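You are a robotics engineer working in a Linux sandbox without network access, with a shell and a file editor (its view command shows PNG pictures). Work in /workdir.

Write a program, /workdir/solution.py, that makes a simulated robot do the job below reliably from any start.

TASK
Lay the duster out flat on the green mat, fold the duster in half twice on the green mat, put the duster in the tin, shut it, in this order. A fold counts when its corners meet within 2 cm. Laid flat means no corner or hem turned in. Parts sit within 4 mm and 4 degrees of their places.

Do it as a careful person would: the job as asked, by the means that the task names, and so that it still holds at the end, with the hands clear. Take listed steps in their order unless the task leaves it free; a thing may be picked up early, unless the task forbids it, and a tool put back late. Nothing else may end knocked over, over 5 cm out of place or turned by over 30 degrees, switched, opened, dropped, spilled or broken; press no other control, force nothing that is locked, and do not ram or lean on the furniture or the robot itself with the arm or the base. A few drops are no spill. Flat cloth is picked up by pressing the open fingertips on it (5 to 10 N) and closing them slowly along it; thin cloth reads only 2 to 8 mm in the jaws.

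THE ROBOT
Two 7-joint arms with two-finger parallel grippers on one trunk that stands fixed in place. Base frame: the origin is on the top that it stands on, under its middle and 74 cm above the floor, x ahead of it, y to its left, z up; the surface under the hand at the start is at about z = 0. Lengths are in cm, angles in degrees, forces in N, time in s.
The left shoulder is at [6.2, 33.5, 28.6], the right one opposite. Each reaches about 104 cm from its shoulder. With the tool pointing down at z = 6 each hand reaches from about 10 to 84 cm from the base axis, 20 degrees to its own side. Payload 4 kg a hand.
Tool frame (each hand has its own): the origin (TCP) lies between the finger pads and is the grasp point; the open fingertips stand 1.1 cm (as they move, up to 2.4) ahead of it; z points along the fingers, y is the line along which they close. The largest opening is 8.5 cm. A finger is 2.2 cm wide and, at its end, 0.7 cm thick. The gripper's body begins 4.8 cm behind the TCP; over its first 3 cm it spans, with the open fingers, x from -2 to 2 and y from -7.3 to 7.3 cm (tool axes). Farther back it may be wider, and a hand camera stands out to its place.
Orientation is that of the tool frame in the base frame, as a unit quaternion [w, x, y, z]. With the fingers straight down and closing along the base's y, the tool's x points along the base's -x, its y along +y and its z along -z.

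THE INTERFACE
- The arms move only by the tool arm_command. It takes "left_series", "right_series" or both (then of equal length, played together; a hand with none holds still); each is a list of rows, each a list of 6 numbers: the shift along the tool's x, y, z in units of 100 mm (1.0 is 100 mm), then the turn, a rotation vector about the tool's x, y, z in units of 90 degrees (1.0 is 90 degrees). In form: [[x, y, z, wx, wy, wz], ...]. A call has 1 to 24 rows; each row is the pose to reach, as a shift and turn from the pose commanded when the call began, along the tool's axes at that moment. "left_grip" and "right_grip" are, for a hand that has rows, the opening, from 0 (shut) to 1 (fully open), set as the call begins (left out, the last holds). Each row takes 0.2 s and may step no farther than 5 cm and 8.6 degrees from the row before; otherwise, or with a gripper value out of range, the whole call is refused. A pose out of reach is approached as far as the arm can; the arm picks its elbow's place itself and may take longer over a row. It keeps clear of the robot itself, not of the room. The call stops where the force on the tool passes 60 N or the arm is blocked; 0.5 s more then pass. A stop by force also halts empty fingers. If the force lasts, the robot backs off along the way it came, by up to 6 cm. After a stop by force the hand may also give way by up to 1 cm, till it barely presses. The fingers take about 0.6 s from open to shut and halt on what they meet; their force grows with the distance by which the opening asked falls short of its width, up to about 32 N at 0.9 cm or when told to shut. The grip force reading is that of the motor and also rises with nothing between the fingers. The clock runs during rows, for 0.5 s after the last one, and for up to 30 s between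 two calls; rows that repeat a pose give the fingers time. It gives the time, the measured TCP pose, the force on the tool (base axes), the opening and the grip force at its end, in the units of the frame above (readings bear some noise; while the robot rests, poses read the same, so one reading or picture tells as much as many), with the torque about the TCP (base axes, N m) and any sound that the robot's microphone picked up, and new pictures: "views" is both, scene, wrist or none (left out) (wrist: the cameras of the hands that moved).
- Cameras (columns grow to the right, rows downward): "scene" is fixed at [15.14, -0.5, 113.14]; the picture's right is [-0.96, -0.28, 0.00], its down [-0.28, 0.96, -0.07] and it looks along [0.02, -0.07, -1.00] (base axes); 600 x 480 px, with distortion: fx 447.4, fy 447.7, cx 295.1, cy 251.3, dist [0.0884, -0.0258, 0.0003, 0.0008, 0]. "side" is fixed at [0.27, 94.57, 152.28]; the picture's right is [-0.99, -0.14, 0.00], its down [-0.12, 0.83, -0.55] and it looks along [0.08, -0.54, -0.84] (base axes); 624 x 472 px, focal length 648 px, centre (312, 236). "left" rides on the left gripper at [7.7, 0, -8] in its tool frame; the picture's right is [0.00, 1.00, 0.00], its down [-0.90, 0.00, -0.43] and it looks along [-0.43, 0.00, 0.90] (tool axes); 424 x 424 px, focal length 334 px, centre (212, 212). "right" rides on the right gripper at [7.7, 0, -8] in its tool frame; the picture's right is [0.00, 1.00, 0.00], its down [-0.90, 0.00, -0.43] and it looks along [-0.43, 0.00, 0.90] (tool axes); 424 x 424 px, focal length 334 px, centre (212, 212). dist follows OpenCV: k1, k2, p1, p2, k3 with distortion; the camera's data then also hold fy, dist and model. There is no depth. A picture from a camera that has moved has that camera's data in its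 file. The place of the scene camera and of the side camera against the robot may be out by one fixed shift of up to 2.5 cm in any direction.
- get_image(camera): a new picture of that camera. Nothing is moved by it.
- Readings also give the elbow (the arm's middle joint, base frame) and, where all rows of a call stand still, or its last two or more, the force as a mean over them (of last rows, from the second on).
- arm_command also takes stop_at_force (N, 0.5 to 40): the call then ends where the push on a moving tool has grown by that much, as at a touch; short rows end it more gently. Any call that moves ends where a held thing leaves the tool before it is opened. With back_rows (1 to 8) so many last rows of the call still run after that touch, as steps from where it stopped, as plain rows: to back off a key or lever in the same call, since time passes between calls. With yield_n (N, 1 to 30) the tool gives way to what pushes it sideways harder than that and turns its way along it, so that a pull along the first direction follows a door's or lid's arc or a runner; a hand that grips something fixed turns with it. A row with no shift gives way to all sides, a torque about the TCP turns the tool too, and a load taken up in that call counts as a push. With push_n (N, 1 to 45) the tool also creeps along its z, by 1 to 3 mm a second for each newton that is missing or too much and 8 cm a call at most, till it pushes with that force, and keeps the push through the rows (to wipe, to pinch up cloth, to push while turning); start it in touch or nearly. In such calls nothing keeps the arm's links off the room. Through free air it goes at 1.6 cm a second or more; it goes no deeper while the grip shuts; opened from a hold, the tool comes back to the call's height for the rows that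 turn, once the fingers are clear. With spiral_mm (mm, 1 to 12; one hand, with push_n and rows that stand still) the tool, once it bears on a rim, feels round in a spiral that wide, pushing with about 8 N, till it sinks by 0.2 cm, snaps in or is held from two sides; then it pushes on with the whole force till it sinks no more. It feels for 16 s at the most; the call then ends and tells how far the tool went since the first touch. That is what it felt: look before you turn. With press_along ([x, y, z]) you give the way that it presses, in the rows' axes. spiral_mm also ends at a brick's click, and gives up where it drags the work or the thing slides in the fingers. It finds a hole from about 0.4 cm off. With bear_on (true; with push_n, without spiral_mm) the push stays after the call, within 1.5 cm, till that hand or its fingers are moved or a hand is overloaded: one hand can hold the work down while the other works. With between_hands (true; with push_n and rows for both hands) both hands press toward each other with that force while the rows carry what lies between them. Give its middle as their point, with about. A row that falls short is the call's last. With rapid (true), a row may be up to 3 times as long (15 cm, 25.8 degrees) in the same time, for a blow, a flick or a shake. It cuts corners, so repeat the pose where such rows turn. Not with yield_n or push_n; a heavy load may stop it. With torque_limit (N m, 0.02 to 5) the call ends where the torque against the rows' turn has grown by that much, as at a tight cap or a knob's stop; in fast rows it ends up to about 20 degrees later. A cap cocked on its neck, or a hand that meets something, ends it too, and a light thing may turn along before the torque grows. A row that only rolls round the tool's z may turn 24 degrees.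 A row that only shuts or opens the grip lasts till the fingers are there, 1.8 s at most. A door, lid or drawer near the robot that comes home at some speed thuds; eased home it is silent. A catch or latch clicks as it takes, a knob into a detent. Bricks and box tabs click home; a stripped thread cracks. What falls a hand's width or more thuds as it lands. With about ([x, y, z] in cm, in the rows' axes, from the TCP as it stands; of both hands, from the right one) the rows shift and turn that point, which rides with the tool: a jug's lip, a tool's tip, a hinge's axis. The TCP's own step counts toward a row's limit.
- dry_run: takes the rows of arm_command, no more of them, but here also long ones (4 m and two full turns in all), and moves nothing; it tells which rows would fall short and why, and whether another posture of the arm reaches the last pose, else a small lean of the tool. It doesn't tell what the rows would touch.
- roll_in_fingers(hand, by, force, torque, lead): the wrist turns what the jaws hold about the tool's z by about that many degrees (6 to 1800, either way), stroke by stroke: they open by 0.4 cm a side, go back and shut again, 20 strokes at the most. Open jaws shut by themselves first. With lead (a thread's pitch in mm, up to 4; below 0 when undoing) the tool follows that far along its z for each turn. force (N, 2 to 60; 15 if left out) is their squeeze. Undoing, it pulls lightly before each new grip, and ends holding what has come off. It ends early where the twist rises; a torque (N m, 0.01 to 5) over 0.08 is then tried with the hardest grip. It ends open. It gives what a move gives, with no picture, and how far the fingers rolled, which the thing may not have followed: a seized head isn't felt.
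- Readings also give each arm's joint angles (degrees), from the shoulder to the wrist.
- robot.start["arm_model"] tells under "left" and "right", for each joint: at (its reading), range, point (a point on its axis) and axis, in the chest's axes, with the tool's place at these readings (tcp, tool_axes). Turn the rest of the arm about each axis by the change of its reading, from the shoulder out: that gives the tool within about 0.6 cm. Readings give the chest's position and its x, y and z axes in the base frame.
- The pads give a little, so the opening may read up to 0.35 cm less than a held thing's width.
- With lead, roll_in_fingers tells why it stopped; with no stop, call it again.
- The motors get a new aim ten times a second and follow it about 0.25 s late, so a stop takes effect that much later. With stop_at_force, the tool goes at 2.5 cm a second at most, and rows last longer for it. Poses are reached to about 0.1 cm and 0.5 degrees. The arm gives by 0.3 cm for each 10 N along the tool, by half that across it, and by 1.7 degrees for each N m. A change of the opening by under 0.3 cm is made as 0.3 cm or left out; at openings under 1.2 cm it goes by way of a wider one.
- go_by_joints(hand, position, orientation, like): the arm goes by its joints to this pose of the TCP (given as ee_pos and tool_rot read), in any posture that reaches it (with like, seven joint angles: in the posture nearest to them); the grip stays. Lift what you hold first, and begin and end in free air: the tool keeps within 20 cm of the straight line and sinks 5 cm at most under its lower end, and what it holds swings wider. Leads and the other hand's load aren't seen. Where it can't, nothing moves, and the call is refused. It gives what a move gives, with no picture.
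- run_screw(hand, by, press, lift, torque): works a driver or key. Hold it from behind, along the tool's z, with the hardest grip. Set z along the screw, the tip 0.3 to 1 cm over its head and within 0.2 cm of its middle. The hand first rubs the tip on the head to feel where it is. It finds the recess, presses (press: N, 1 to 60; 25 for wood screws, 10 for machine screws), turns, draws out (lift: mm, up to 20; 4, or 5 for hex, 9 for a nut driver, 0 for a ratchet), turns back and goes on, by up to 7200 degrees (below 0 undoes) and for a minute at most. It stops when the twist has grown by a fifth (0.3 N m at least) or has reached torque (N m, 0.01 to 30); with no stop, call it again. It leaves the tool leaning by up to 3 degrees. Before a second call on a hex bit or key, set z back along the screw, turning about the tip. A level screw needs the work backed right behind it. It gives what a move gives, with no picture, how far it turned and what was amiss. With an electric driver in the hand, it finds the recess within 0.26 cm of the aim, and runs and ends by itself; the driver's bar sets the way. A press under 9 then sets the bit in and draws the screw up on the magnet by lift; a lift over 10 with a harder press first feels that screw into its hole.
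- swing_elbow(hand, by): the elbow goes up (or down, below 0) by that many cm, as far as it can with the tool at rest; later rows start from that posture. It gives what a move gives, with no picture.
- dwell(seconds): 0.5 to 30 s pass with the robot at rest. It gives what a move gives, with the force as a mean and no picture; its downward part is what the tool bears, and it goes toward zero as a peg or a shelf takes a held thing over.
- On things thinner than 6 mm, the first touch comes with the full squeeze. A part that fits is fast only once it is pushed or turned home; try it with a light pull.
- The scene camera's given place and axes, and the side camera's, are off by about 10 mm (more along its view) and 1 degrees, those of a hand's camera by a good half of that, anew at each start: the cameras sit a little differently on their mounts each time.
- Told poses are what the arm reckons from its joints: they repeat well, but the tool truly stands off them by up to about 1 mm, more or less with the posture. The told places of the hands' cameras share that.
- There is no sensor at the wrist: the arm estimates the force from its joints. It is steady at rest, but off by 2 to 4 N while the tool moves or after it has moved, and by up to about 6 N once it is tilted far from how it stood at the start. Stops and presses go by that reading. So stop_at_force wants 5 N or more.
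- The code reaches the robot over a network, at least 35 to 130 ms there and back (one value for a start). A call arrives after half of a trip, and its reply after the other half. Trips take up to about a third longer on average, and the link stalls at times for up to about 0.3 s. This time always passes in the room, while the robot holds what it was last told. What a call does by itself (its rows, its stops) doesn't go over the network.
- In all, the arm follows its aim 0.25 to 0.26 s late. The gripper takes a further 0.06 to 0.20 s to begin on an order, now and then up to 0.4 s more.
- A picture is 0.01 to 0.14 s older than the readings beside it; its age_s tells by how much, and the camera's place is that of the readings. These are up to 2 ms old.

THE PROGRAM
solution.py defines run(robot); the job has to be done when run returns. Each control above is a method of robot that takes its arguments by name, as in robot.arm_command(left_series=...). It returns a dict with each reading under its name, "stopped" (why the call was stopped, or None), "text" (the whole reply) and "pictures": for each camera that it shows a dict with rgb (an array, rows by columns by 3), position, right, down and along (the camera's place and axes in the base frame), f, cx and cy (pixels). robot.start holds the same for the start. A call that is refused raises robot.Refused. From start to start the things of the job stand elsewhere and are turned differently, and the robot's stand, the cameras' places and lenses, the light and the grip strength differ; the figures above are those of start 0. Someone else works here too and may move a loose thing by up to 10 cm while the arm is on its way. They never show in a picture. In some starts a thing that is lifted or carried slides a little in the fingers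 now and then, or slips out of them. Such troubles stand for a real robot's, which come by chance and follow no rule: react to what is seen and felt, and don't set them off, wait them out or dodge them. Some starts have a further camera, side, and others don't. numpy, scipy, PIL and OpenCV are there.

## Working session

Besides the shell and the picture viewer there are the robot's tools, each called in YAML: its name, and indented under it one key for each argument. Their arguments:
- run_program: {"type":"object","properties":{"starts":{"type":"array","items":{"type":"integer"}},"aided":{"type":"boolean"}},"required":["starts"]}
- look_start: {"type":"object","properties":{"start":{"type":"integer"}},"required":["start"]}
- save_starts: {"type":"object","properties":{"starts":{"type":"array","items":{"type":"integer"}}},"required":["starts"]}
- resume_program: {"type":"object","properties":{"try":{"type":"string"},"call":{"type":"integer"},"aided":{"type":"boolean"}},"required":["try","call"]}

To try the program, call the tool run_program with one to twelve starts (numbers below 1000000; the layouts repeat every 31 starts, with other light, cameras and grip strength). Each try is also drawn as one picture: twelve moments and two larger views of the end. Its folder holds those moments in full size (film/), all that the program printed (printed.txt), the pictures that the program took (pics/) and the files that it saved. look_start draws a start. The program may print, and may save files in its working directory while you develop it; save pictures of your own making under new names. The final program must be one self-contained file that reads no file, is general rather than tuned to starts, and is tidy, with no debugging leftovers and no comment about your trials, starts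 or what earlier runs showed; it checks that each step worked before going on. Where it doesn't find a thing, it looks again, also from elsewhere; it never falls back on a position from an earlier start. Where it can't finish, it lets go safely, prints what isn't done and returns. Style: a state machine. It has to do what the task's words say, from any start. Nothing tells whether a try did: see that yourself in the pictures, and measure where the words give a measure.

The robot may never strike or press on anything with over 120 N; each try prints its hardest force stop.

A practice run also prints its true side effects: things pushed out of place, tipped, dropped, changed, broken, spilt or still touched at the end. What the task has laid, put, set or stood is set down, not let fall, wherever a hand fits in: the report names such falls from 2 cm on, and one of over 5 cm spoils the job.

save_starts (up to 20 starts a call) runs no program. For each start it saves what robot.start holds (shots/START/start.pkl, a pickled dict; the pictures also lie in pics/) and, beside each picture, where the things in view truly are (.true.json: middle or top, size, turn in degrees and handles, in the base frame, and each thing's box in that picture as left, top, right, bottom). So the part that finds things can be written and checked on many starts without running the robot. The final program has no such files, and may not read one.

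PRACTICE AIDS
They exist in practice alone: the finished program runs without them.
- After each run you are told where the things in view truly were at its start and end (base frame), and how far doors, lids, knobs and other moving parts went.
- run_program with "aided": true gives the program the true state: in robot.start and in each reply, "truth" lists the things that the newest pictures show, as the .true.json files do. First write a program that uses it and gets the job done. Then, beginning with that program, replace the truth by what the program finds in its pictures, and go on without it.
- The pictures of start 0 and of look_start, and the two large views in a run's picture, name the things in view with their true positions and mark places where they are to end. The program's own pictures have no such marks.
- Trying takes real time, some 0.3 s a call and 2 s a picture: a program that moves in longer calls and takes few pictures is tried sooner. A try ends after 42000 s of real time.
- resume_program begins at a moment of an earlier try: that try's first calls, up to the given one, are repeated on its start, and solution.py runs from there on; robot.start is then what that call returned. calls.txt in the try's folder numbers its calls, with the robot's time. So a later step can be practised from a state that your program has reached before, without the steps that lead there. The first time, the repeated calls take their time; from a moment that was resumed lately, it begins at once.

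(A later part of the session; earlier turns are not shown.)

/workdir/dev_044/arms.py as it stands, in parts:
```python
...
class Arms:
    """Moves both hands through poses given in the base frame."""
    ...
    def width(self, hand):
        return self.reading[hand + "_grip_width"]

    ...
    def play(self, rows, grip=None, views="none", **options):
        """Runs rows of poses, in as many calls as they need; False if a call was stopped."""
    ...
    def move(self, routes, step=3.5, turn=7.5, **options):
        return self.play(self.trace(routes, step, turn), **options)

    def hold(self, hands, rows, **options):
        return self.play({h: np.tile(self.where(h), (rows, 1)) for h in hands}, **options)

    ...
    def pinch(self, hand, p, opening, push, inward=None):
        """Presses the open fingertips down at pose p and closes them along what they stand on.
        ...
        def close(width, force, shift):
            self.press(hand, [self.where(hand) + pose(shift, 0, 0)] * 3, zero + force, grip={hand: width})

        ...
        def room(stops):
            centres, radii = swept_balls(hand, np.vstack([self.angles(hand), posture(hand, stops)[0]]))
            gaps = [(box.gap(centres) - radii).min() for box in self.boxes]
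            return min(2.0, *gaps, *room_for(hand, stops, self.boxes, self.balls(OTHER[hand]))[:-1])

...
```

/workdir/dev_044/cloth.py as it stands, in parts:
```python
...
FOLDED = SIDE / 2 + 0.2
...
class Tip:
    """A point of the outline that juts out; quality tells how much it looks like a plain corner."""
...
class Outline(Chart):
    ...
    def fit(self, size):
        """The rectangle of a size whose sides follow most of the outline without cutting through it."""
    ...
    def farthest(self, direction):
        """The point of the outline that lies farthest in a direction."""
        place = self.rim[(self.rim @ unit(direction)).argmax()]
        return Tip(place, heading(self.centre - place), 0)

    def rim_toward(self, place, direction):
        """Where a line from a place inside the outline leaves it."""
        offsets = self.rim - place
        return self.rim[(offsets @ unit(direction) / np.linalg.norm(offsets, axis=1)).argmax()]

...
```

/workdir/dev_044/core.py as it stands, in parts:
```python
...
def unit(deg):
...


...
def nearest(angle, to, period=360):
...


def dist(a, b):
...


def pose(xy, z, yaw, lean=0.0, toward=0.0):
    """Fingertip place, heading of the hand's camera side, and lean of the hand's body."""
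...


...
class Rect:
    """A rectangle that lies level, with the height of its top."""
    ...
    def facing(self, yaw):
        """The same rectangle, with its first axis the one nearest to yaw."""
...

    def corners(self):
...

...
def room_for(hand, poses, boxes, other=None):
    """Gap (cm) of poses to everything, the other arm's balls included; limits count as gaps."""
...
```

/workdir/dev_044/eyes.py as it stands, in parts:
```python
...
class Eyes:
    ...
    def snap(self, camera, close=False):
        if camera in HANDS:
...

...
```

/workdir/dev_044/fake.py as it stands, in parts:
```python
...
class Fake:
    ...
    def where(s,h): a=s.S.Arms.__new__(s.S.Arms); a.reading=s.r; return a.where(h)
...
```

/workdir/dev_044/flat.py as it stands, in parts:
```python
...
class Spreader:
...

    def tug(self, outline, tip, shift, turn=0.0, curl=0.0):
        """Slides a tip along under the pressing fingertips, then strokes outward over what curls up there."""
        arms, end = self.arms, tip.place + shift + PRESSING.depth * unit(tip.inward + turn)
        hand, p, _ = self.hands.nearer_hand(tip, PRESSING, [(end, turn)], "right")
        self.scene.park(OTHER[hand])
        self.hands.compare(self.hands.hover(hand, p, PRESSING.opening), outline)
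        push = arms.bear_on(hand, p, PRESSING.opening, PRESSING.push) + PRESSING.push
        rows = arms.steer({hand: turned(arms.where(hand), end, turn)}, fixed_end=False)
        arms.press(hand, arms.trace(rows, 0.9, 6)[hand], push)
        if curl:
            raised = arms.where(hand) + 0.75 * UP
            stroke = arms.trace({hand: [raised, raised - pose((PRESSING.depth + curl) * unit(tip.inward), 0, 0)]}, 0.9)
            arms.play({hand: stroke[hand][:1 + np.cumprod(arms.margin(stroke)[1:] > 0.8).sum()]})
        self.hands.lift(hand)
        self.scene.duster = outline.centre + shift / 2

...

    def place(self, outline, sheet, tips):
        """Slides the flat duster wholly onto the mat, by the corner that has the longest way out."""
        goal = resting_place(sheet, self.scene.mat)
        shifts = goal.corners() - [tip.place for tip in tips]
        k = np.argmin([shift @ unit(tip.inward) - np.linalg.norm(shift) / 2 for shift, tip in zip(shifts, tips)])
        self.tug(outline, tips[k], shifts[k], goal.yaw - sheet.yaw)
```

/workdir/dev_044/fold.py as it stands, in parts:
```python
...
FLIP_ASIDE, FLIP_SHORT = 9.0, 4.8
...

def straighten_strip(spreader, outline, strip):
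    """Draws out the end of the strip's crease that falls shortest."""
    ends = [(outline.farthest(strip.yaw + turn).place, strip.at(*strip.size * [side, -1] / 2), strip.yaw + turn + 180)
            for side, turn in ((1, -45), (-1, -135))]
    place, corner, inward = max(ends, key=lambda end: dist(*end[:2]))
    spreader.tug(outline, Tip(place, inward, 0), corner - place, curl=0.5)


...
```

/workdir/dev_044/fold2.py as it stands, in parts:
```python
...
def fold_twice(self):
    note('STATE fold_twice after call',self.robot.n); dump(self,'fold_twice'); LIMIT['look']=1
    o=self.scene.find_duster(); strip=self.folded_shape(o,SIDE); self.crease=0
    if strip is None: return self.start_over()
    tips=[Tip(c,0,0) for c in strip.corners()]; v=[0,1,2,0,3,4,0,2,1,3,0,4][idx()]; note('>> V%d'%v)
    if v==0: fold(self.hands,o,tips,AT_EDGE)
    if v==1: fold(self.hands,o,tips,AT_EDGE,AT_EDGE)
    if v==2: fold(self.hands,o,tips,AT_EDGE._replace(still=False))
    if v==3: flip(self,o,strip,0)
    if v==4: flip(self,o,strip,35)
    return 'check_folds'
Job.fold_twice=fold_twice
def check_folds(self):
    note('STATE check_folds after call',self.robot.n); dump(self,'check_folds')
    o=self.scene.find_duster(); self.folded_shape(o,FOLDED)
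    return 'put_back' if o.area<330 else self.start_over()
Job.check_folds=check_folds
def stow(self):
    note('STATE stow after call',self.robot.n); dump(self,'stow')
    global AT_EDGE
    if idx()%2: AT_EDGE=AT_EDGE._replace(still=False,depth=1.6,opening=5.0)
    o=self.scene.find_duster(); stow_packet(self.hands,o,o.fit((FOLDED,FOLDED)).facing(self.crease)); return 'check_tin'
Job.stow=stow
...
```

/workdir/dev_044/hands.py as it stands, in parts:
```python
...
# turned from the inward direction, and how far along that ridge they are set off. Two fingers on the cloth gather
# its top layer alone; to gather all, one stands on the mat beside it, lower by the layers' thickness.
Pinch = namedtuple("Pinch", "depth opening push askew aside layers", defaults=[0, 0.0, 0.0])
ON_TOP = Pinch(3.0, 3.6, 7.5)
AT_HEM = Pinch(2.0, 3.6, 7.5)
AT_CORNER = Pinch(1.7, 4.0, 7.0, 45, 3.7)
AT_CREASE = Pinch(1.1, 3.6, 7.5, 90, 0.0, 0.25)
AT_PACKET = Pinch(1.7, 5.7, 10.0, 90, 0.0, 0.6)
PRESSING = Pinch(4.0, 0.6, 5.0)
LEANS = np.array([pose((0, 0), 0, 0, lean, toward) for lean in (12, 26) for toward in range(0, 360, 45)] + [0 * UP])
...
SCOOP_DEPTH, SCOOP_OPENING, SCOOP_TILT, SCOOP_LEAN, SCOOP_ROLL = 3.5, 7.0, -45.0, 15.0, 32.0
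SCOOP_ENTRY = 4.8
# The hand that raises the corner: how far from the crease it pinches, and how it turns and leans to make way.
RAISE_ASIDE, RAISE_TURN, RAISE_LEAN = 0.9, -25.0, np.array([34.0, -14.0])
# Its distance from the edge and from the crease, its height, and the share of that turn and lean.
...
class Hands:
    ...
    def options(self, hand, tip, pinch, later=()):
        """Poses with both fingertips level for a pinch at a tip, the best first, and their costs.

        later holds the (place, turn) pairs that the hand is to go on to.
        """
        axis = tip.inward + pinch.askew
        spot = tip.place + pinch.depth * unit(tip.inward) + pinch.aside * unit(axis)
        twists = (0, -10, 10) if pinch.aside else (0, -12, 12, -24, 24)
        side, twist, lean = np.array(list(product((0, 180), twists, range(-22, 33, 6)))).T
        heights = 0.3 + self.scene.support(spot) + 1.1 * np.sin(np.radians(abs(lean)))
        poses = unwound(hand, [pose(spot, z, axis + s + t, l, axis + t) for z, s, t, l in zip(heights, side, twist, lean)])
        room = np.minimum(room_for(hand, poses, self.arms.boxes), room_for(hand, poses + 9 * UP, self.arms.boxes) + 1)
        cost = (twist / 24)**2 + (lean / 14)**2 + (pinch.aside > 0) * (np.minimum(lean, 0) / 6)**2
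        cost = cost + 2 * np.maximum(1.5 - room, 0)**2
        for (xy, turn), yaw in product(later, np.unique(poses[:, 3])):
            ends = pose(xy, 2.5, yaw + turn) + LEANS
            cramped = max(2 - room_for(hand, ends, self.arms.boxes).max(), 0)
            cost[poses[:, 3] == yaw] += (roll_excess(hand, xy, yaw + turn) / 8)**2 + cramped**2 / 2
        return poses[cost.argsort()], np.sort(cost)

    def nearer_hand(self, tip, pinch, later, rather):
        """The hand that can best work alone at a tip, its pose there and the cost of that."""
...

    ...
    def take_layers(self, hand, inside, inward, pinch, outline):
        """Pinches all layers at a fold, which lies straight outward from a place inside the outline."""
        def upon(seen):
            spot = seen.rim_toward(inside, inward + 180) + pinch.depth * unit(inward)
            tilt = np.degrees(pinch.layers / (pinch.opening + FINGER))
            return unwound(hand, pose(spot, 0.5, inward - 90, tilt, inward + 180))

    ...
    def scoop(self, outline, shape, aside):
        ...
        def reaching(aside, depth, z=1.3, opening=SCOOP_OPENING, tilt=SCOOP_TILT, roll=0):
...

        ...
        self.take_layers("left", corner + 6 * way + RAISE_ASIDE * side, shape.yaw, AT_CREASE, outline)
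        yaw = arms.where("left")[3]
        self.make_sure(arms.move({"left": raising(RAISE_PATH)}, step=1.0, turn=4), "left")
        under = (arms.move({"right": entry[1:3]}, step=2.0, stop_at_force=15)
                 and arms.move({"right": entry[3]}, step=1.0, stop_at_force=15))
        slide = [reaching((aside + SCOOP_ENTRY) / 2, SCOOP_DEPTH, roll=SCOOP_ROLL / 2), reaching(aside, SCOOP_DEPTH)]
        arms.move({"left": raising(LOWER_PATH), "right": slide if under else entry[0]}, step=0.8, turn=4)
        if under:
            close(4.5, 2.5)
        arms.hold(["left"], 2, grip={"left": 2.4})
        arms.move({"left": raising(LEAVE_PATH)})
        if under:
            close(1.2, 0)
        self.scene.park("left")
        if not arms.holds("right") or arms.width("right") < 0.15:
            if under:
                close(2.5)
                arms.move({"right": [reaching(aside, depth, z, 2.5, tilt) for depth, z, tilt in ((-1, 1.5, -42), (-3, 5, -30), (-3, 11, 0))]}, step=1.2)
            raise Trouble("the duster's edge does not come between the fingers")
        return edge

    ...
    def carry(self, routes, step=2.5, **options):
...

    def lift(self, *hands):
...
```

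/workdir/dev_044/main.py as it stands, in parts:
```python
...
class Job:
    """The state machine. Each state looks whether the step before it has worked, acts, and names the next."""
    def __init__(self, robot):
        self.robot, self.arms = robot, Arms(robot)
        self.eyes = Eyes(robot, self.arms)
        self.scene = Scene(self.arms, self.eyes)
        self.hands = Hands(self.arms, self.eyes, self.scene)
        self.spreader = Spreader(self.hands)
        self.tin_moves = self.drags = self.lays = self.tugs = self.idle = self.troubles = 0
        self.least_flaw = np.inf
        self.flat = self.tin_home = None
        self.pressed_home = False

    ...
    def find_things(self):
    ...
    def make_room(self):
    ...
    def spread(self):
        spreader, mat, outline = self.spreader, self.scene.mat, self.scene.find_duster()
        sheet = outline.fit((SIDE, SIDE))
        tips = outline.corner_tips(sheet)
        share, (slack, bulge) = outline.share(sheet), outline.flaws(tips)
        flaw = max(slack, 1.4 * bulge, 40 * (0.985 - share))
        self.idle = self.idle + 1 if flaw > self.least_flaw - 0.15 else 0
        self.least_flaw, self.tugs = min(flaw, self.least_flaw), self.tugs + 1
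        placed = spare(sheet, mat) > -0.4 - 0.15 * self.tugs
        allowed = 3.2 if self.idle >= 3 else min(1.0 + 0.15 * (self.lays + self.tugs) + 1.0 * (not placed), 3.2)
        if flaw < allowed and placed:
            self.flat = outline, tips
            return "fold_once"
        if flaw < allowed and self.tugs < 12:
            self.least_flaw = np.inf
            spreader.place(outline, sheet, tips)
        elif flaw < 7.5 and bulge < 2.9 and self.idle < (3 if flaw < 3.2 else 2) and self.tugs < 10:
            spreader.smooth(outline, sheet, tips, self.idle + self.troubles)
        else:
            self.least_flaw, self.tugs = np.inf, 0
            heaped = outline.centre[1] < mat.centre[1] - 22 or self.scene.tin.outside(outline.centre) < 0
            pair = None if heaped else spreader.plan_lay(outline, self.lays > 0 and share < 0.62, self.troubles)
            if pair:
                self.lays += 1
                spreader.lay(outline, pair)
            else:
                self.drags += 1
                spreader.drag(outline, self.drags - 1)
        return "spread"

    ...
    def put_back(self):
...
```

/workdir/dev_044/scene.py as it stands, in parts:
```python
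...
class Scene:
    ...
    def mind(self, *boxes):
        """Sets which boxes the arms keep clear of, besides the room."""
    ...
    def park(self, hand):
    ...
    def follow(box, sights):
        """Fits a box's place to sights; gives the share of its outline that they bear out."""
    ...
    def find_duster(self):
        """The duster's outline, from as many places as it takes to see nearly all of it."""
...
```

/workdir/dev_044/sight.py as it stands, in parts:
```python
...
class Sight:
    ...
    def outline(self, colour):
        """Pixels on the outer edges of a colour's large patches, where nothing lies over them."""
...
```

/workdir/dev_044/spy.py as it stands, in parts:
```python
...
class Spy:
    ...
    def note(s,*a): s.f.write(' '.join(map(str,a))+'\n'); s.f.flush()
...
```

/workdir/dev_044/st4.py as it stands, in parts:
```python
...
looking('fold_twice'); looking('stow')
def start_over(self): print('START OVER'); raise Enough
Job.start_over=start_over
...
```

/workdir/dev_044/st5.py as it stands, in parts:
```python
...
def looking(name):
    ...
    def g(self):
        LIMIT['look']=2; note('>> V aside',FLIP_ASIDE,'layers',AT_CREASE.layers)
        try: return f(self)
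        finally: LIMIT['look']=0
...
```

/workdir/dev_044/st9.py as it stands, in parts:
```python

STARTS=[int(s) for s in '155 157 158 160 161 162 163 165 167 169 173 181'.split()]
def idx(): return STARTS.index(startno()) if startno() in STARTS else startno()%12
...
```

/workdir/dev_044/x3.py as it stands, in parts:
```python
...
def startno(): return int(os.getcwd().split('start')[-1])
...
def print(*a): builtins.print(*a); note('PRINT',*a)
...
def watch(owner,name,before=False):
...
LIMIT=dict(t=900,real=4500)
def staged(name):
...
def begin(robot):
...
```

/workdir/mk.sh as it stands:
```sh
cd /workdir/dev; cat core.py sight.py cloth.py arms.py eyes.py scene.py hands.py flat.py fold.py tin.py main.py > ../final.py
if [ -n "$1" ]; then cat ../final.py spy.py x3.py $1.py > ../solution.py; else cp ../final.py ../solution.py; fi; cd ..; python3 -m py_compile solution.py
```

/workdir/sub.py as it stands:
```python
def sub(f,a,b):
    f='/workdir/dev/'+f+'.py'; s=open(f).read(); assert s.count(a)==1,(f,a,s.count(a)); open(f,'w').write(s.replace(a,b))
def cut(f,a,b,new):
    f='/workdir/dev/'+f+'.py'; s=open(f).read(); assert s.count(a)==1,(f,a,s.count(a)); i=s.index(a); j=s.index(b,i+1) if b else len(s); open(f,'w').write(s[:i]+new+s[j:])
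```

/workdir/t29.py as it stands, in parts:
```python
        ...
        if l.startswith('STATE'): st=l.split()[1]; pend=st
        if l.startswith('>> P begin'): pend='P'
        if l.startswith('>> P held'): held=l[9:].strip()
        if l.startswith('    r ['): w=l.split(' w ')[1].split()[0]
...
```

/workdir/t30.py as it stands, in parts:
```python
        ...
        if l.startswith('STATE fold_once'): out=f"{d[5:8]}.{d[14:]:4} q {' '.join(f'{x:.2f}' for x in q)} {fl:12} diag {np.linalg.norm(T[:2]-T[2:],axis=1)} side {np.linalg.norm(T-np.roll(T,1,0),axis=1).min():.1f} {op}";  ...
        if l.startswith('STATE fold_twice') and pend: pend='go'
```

```bash
cd /workdir; cat > e.py <<'E'
from sub import *
sub('hands','''# its top layer alone; to gather all, one stands on the mat beside it, lower by the layers' thickness.
Pinch = namedtuple("Pinch", "depth opening push askew aside layers", defaults=[0, 0.0, 0.0])''','''# its top layer alone; to gather all, one stands on the mat beside it, lower by the layers' thickness. The hand may be
# turned by up to the leeway where it lacks room.
Pinch = namedtuple("Pinch", "depth opening push askew aside layers leeway", defaults=[0, 0.0, 0.0, 24])''')
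sub('hands','AT_CORNER = Pinch(1.7, 4.0, 7.0, 45, 3.7)','AT_CORNER = Pinch(1.7, 4.0, 7.0, 45, 3.7, leeway=10)')
sub('hands','PRESSING = Pinch(4.0, 0.6, 5.0)','PRESSING = Pinch(4.0, 0.6, 5.0, leeway=66)')
sub('hands','''        twists = (0, -10, 10) if pinch.aside else (0, -12, 12, -24, 24)
''','''        twists = np.linspace(-pinch.leeway, pinch.leeway, 5 if pinch.leeway > 10 else 3)
''')
sub('hands','cost = (twist / 24)**2 +','cost = (twist / max(pinch.leeway, 24))**2 +')
sub('hands','''            close(4.5, 2.5)
        arms.hold(["left"], 2''','''            close(4.5, 2.5, 1.2)
            for slot in COMB_SLOTS:
                close(slot)
                arms.move({"right": reaching(aside + COMB_WAY, SCOOP_DEPTH, opening=slot)}, step=0.6, stop_at_force=8)
                arms.play({"right": np.tile(arms.where("right"), (2, 1))}, grip={"right": 1.3})
                arms.move({"right": reaching(aside, SCOOP_DEPTH, opening=1.3)}, step=1.2)
        arms.hold(["left"], 2''')
sub('hands','''            close(1.2, 0)''','''            close(0)''')
sub('hands','SCOOP_ENTRY = 4.8\n','SCOOP_ENTRY = 4.8\nCOMB_SLOTS, COMB_WAY = (0.7, 0.5, 0.38), 3.0\n')
sub('flat','def tug(self, outline, tip, shift, turn=0.0, curl=0.0):','def tug(self, outline, tip, shift, turn=0.0, curl=0.0, depth=PRESSING.depth):')
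sub('flat','''        arms, end = self.arms, tip.place + shift + PRESSING.depth * unit(tip.inward + turn)
        hand, p, _ = self.hands.nearer_hand(tip, PRESSING, [(end, turn)], "right")''','''        arms, end = self.arms, tip.place + shift + depth * unit(tip.inward + turn)
        hand, p, _ = self.hands.nearer_hand(tip, PRESSING._replace(depth=depth), [(end, turn)], "right")''')
sub('flat','pose((PRESSING.depth + curl) * unit','pose((depth + curl) * unit')
sub('flat','''    def place(self''','''    def rub_out(self, outline, tip):
        """Unrolls a corner whose very tip is turned under: rubs it inward, then draws it out by the freed tip."""
        way = 2.8 * unit(tip.inward)
        self.tug(outline, tip, way, depth=0.8)
        self.tug(outline, Tip(tip.place + way / 2, tip.inward, 0), -1.2 * way, depth=1.2)

    def place(self''')
sub('main','''        if flaw < allowed and placed:
''','''        blunt = [tip for tip in tips if 0 < tip.quality < 0.55]
        if flaw < 2.5 and blunt and self.rubs < 2:
            self.rubs += 1
            spreader.rub_out(outline, min(blunt, key=lambda tip: tip.quality))
            return "spread"
        if flaw < allowed and placed:
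''')
sub('main','self.tugs = self.idle = self.troubles = 0','self.tugs = self.rubs = self.idle = self.troubles = 0')
sub('hands','''            spot = seen.rim_toward(inside, inward + 180) + pinch.depth * unit(inward)
''','''            rim = seen.farthest(inward + 180).place if inside is None else seen.rim_toward(inside, inward + 180)
            spot = rim + pinch.depth * unit(inward)
''')
E
python3 e.py; cat > dev/s10.py <<'E'

STARTS=[int(s) for s in '155 157 158 160 161 162 163 165 167 169 173 181'.split()]
def idx(): return STARTS.index(startno()) if startno() in STARTS else startno()%12
LIMIT.update(t=900,real=3900)
watch(None,'straighten_strip',True); watch(Spreader,'rub_out',True)
_p2=Arms.play
def play2(self,rows,*a,**k):
    if LIMIT.get('look')==2 and VIEWS and not a and 'views' not in k and list(rows)==['right'] and rows['right'][-1][2]<8 and 'push_n' not in k: k['views']='wrist'
    return _p2(self,rows,*a,**k)
Arms.play=play2
PV=[Pinch(1.0,4.0,12.,90,0.,.6),Pinch(1.5,5.0,12.,90,0.,.6)]
DIAG_PATH=((24,26,0),(23.5,20,0),(16,17.5,0),(10,14.5,0),(5.5,10.6,-3),(2.2,6.4,-8),(.3,3.2,-14),(0,1.6,-16))
def corner_up(hands,outline,packet,pinch):
    arms,hand=hands.arms,'right'; hands.scene.park('left'); out=packet.yaw+45
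    hands.take_layers(hand,None,out+180,pinch,outline); note('>> P held',pinch.opening,arms.width(hand))
    p=arms.where(hand); grip=nearest(90,p[3]-out,180)
    hands.carry({hand:[pose(p[:2]-back*unit(out),z,p[3])+[0,0,0,0,*(share*p[4:])] for back,z,share in((1,5,.7),(3,11,.3),(7,17,0),(9,24,0))]})
    return out,grip,min(10.7-pinch.depth-pinch.opening/2,6.5)
def put(hands,way):
    arms,hand=hands.arms,'right'
    arms.move({hand:[arms.where(hand)+pose(1.0*unit(way),.3,0)]*3},grip={hand:arms.width(hand)+2.4}); hands.lift(hand)
def trial(self):
    hands,arms,scene,hand=self.hands,self.arms,self.scene,'right'
    note('>> P begin'); outline=scene.find_duster(); packet=outline.fit((FOLDED,FOLDED)).facing(scene.mat.yaw-90)
    if _tm.time()-self.robot.t0>2900: return 'put_back'
    way,grip,last=corner_up(hands,outline,packet,PV[idx()%2])
    way=nearest(-45,way); c=np.array([22.,17.]); end=c+last*unit(way)
    route=[pose(end-b*unit(way),z,way+grip,l,way) for b,z,l in DIAG_PATH[2:]]
    hands.carry({hand:[route[0]+pose(-1.5*unit(way),4,0)]+route},step=1.4,stop_at_force=12); put(hands,way); scene.duster=c
    if os.environ.get('V'): self.robot._r.poly=Rect(c,0,14.2).corners()
    return 'put_back'
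def stow(self):
    def route(way):
        end=tin.centre+last*unit(way)
        return [pose(end-before*unit(way),z,way+grip,lean,way) for before,z,lean in DIAG_PATH]
    hands,arms,scene,hand=self.hands,self.arms,self.scene,'right'; tin=scene.tin
    note('>> P begin'); outline=scene.find_duster(); packet=outline.fit((FOLDED,FOLDED)).facing(scene.mat.yaw-90)
    out,grip,last=corner_up(hands,outline,packet,PV[(idx()+idx()//2)%2])
    scene.mind(scene.lid); scene.duster=tin.centre
    way=min(nearest(tin.yaw+np.arange(45,360,90),out),key=lambda way:((way-out)/120)**2+max(3-room_for(hand,route(way),arms.boxes).min(),0))
    for _ in range(3):
        way,aim=nearest(tin.yaw+45,way,90),tin.centre
        hands.carry({hand:pose(aim-6*unit(way),26,way+grip)})
        if scene.follow(tin,[hands.eyes.snap(hand)])>.2 and dist(tin.centre,aim)<2: break
    way=nearest(tin.yaw+45,way,90)
    hands.carry({hand:route(way)[:2]})
    for a,b in((2,4),(4,6),(6,8)): hands.carry({hand:route(way)[a:b]},step=1.2,stop_at_force=12)
    put(hands,way); scene.mind(tin,scene.lid); note('>> P begin')
    return 'check_tin'
def shut(self): raise Enough
Job.check_folds,Job.stow,Job.shut=trial,stow,shut
staged('check_folds'); staged('stow')
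def looking(name,level):
    f=getattr(Job,name)
    def g(self):
        LIMIT['look']=level; note('>> V aside',FLIP_ASIDE,'layers',FLIP_SHORT)
        try: return f(self)
        finally: LIMIT['look']=0
    setattr(Job,name,g)
looking('fold_twice',2); looking('stow',1); looking('check_folds',1)
_so=Job.start_over
def start_over(self):
    print('START OVER')
    if self.arms.reading['time']>400: raise Enough
    return _so(self)
Job.start_over=start_over
if os.environ.get('V')=='2':
    def run(robot):
        job=begin(robot); job.find_things(); job.make_room(); job.scene.duster=np.array([24,15.]); job.fold_twice(); job.scene.duster=np.array([24,22.])
        job.robot._r.poly=Rect((24.7,22),0,14.2).corners(); job.check_folds(); job.put_back(); job.stow()
E
sh mk.sh s10; for n in 0 2 5 7; do V=2 python3 dev/fake.py $n 24.7 15 0 14 27.8 2>&1 | tail -12 | cut -c1-200; done
```

```text
99 3 -0.7 [('r', [44, -12, 4, 54, 0, 0], -0.7, 27)]
99 4 -1.3 [('r', [44, -12, 3, 54, 0, 0], -1.3, 26)]
99 5 -1.3 [('r', [44, -12, 2, 54, 0, 0], -1.3, 25)]
100 0 -1.3 [('r', [44, -12, 2, 54, 0, 0], -1.3, 25)]
100 1 -1.3 [('r', [44, -12, 2, 54, 0, 0], -1.3, 25)]
101 0 -1.2 [('r', [44, -12, 3, 54, 0, 0], -1.2, 27)]
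101 1 -1.2 [('r', [43, -11, 3, 54, 0, 0], -1.2, 27)]
101 2 -0.7 [('r', [42, -9, 3, 54, 0, 0], -0.7, 27)]
103 0 -1.3 [('r', [38, -2, 2, 54, 0, 0], -1.3, 26)]
103 1 -1.3 [('r', [38, -2, 2, 54, 0, 0], -1.3, 26)]
STATE stow 104 160.0
sim 199 cpu 22
99 3 -0.7 [('r', [43, -11, 4, 21, 0, 0], -0.7, 27)]
99 4 -1.3 [('r', [43, -11, 3, 21, 0, 0], -1.3, 26)]
99 5 -1.3 [('r', [43, -11, 2, 21, 0, 0], -1.3, 24)]
100 0 -1.3 [('r', [43, -11, 2, 21, 0, 0], -1.3, 24)]
100 1 -1.3 [('r', [43, -11, 2, 21, 0, 0], -1.3, 24)]
101 0 -1.2 [('r', [43, -11, 3, 21, 0, 0], -1.2, 26)]
101 1 -1.2 [('r', [42, -10, 3, 21, 0, 0], -1.2, 26)]
101 2 -0.4 [('r', [42, -9, 3, 21, 0, 0], -0.4, 26)]
103 0 -1.3 [('r', [39, -3, 2, 21, 0, 0], -1.3, 26)]
103 1 -1.3 [('r', [39, -3, 2, 21, 0, 0], -1.3, 26)]
STATE stow 104 159.4
sim 200 cpu 23
100 3 -0.7 [('r', [44, -8, 4, 90, 0, 0], -0.7, 30)]
100 4 -1.3 [('r', [44, -8, 3, 90, 0, 0], -1.3, 28)]
100 5 -1.3 [('r', [44, -8, 2, 90, 0, 0], -1.3, 27)]
101 0 -1.3 [('r', [44, -8, 2, 90, 0, 0], -1.3, 27)]
101 1 -1.3 [('r', [44, -8, 2, 90, 0, 0], -1.3, 27)]
102 0 -1.2 [('r', [44, -8, 3, 90, 0, 0], -1.2, 29)]
102 1 -1.2 [('r', [43, -8, 3, 88, 0, 0], -1.2, 28)]
102 2 -0.7 [('r', [41, -8, 3, 86, 0, 0], -0.7, 27)]
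104 0 -1.3 [('r', [36, -6, 2, 77, 0, 0], -1.3, 21)]
104 1 -1.3 [('r', [36, -6, 2, 77, 0, 0], -1.3, 21)]
STATE stow 105 159.4
sim 200 cpu 24
100 4 -1.3 [('r', [45, -2, 3, 90, 0, 0], -1.3, 34)]
100 5 -1.3 [('r', [45, -2, 2, 90, 0, 0], -1.3, 33)]
101 0 -1.3 [('r', [45, -2, 2, 90, 0, 0], -1.3, 33)]
101 1 -1.3 [('r', [45, -2, 2, 90, 0, 0], -1.3, 33)]
102 0 -1.2 [('r', [45, -2, 3, 90, 0, 0], -1.2, 35)]
102 1 -1.2 [('r', [44, -2, 3, 95, 0, 0], -1.2, 33)]
102 2 -1.2 [('r', [43, -3, 3, 99, 0, 0], -1.2, 32)]
102 3 -0.1 [('r', [42, -4, 3, 104, 0, 0], -0.1, 30)]
104 0 -1.3 [('r', [40, -5, 2, 113, 0, 0], -1.3, 26)]
104 1 -1.3 [('r', [40, -5, 2, 113, 0, 0], -1.3, 26)]
STATE stow 105 159.6
sim 199 cpu 23
```

```bash
cd /workdir; ls; wc -l dev/*.py solution.py; cat dev/s10.py
```

```text
__pycache__
c.py
cal1.pkl
cal31.pkl
cal35.pkl
cal4.pkl
cal8.pkl
common.py
dev
dev_016
dev_025
dev_028
dev_029
dev_030
dev_031
dev_037
dev_038
dev_039
dev_040
dev_041
dev_043
dev_044
drift.py
e.py
e1.py
e2.py
e3.py
f19.txt
f3.txt
ff.sh
final.py
fl.py
k1.py
k2.py
k3.py
k4.py
k5.py
ld.py
lg.py
m.png
m0.png
m1.png
m2.png
mk.sh
mon.py
o.py
off.py
pics
pk.py
runs
shots
show.py
show2.py
sl.py
solution.py
st.py
start0
sub.py
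sw.py
t1.py
t10.py
t11.py
t12.py
t13.py
t14.py
t15.py
t16.py
t17.py
t18.py
t19.py
t2.py
t20.py
t21.py
t22.py
t23.py
t24.py
t25.py
t26.py
t27.py
t28.py
t29.py
t3.py
t30.py
t4.py
t5.py
t6.py
t7.py
t8.py
t9.py
tr.py
v.py
w.py
z.py
   219 dev/arms.py
   127 dev/cloth.py
   241 dev/core.py
    51 dev/eyes.py
    91 dev/fake.py
   168 dev/flat.py
    50 dev/fold.py
    60 dev/fold2.py
    40 dev/fold3.py
    47 dev/fold4.py
     1 dev/full.py
   242 dev/hands.py
    62 dev/lay1.py
    12 dev/lid1.py
    21 dev/lid2.py
   181 dev/main.py
    70 dev/s10.py
    50 dev/sc1.py
    86 dev/sc2.py
   126 dev/scene.py
   206 dev/sight.py
    28 dev/spy.py
    33 dev/st4.py
    43 dev/st5.py
    24 dev/st6.py
    43 dev/st7.py
    50 dev/st8.py
    37 dev/st9.py
   154 dev/tin.py
   134 dev/tri.py
   100 dev/two.py
    68 dev/x3.py
  1931 solution.py
  4796 total

STARTS=[int(s) for s in '155 157 158 160 161 162 163 165 167 169 173 181'.split()]
def idx(): return STARTS.index(startno()) if startno() in STARTS else startno()%12
LIMIT.update(t=900,real=3900)
watch(None,'straighten_strip',True); watch(Spreader,'rub_out',True)
_p2=Arms.play
def play2(self,rows,*a,**k):
    if LIMIT.get('look')==2 and VIEWS and not a and 'views' not in k and list(rows)==['right'] and rows['right'][-1][2]<8 and 'push_n' not in k: k['views']='wrist'
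    return _p2(self,rows,*a,**k)
Arms.play=play2
PV=[Pinch(1.0,4.0,12.,90,0.,.6),Pinch(1.5,5.0,12.,90,0.,.6)]
DIAG_PATH=((24,26,0),(23.5,20,0),(16,17.5,0),(10,14.5,0),(5.5,10.6,-3),(2.2,6.4,-8),(.3,3.2,-14),(0,1.6,-16))
def corner_up(hands,outline,packet,pinch):
    arms,hand=hands.arms,'right'; hands.scene.park('left'); out=packet.yaw+45
    hands.take_layers(hand,None,out+180,pinch,outline); note('>> P held',pinch.opening,arms.width(hand))
    p=arms.where(hand); grip=nearest(90,p[3]-out,180)
    hands.carry({hand:[pose(p[:2]-back*unit(out),z,p[3])+[0,0,0,0,*(share*p[4:])] for back,z,share in((1,5,.7),(3,11,.3),(7,17,0),(9,24,0))]})
    return out,grip,min(10.7-pinch.depth-pinch.opening/2,6.5)
def put(hands,way):
    arms,hand=hands.arms,'right'
    arms.move({hand:[arms.where(hand)+pose(1.0*unit(way),.3,0)]*3},grip={hand:arms.width(hand)+2.4}); hands.lift(hand)
def trial(self):
    hands,arms,scene,hand=self.hands,self.arms,self.scene,'right'
    note('>> P begin'); outline=scene.find_duster(); packet=outline.fit((FOLDED,FOLDED)).facing(scene.mat.yaw-90)
    if _tm.time()-self.robot.t0>2900: return 'put_back'
    way,grip,last=corner_up(hands,outline,packet,PV[idx()%2])
    way=nearest(-45,way); c=np.array([22.,17.]); end=c+last*unit(way)
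    route=[pose(end-b*unit(way),z,way+grip,l,way) for b,z,l in DIAG_PATH[2:]]
    hands.carry({hand:[route[0]+pose(-1.5*unit(way),4,0)]+route},step=1.4,stop_at_force=12); put(hands,way); scene.duster=c
    if os.environ.get('V'): self.robot._r.poly=Rect(c,0,14.2).corners()
    return 'put_back'
def stow(self):
    def route(way):
        end=tin.centre+last*unit(way)
        return [pose(end-before*unit(way),z,way+grip,lean,way) for before,z,lean in DIAG_PATH]
    hands,arms,scene,hand=self.hands,self.arms,self.scene,'right'; tin=scene.tin
    note('>> P begin'); outline=scene.find_duster(); packet=outline.fit((FOLDED,FOLDED)).facing(scene.mat.yaw-90)
    out,grip,last=corner_up(hands,outline,packet,PV[(idx()+idx()//2)%2])
    scene.mind(scene.lid); scene.duster=tin.centre
    way=min(nearest(tin.yaw+np.arange(45,360,90),out),key=lambda way:((way-out)/120)**2+max(3-room_for(hand,route(way),arms.boxes).min(),0))
    for _ in range(3):
        way,aim=nearest(tin.yaw+45,way,90),tin.centre
        hands.carry({hand:pose(aim-6*unit(way),26,way+grip)})
        if scene.follow(tin,[hands.eyes.snap(hand)])>.2 and dist(tin.centre,aim)<2: break
    way=nearest(tin.yaw+45,way,90)
    hands.carry({hand:route(way)[:2]})
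    for a,b in((2,4),(4,6),(6,8)): hands.carry({hand:route(way)[a:b]},step=1.2,stop_at_force=12)
    put(hands,way); scene.mind(tin,scene.lid); note('>> P begin')
    return 'check_tin'
def shut(self): raise Enough
Job.check_folds,Job.stow,Job.shut=trial,stow,shut
staged('check_folds'); staged('stow')
def looking(name,level):
    f=getattr(Job,name)
    def g(self):
        LIMIT['look']=level; note('>> V aside',FLIP_ASIDE,'layers',FLIP_SHORT)
        try: return f(self)
        finally: LIMIT['look']=0
    setattr(Job,name,g)
looking('fold_twice',2); looking('stow',1); looking('check_folds',1)
_so=Job.start_over
def start_over(self):
    print('START OVER')
    if self.arms.reading['time']>400: raise Enough
    return _so(self)
Job.start_over=start_over
if os.environ.get('V')=='2':
    def run(robot):
        job=begin(robot); job.find_things(); job.make_room(); job.scene.duster=np.array([24,15.]); job.fold_twice(); job.scene.duster=np.array([24,22.])
        job.robot._r.poly=Rect((24.7,22),0,14.2).corners(); job.check_folds(); job.put_back(); job.stow()
```

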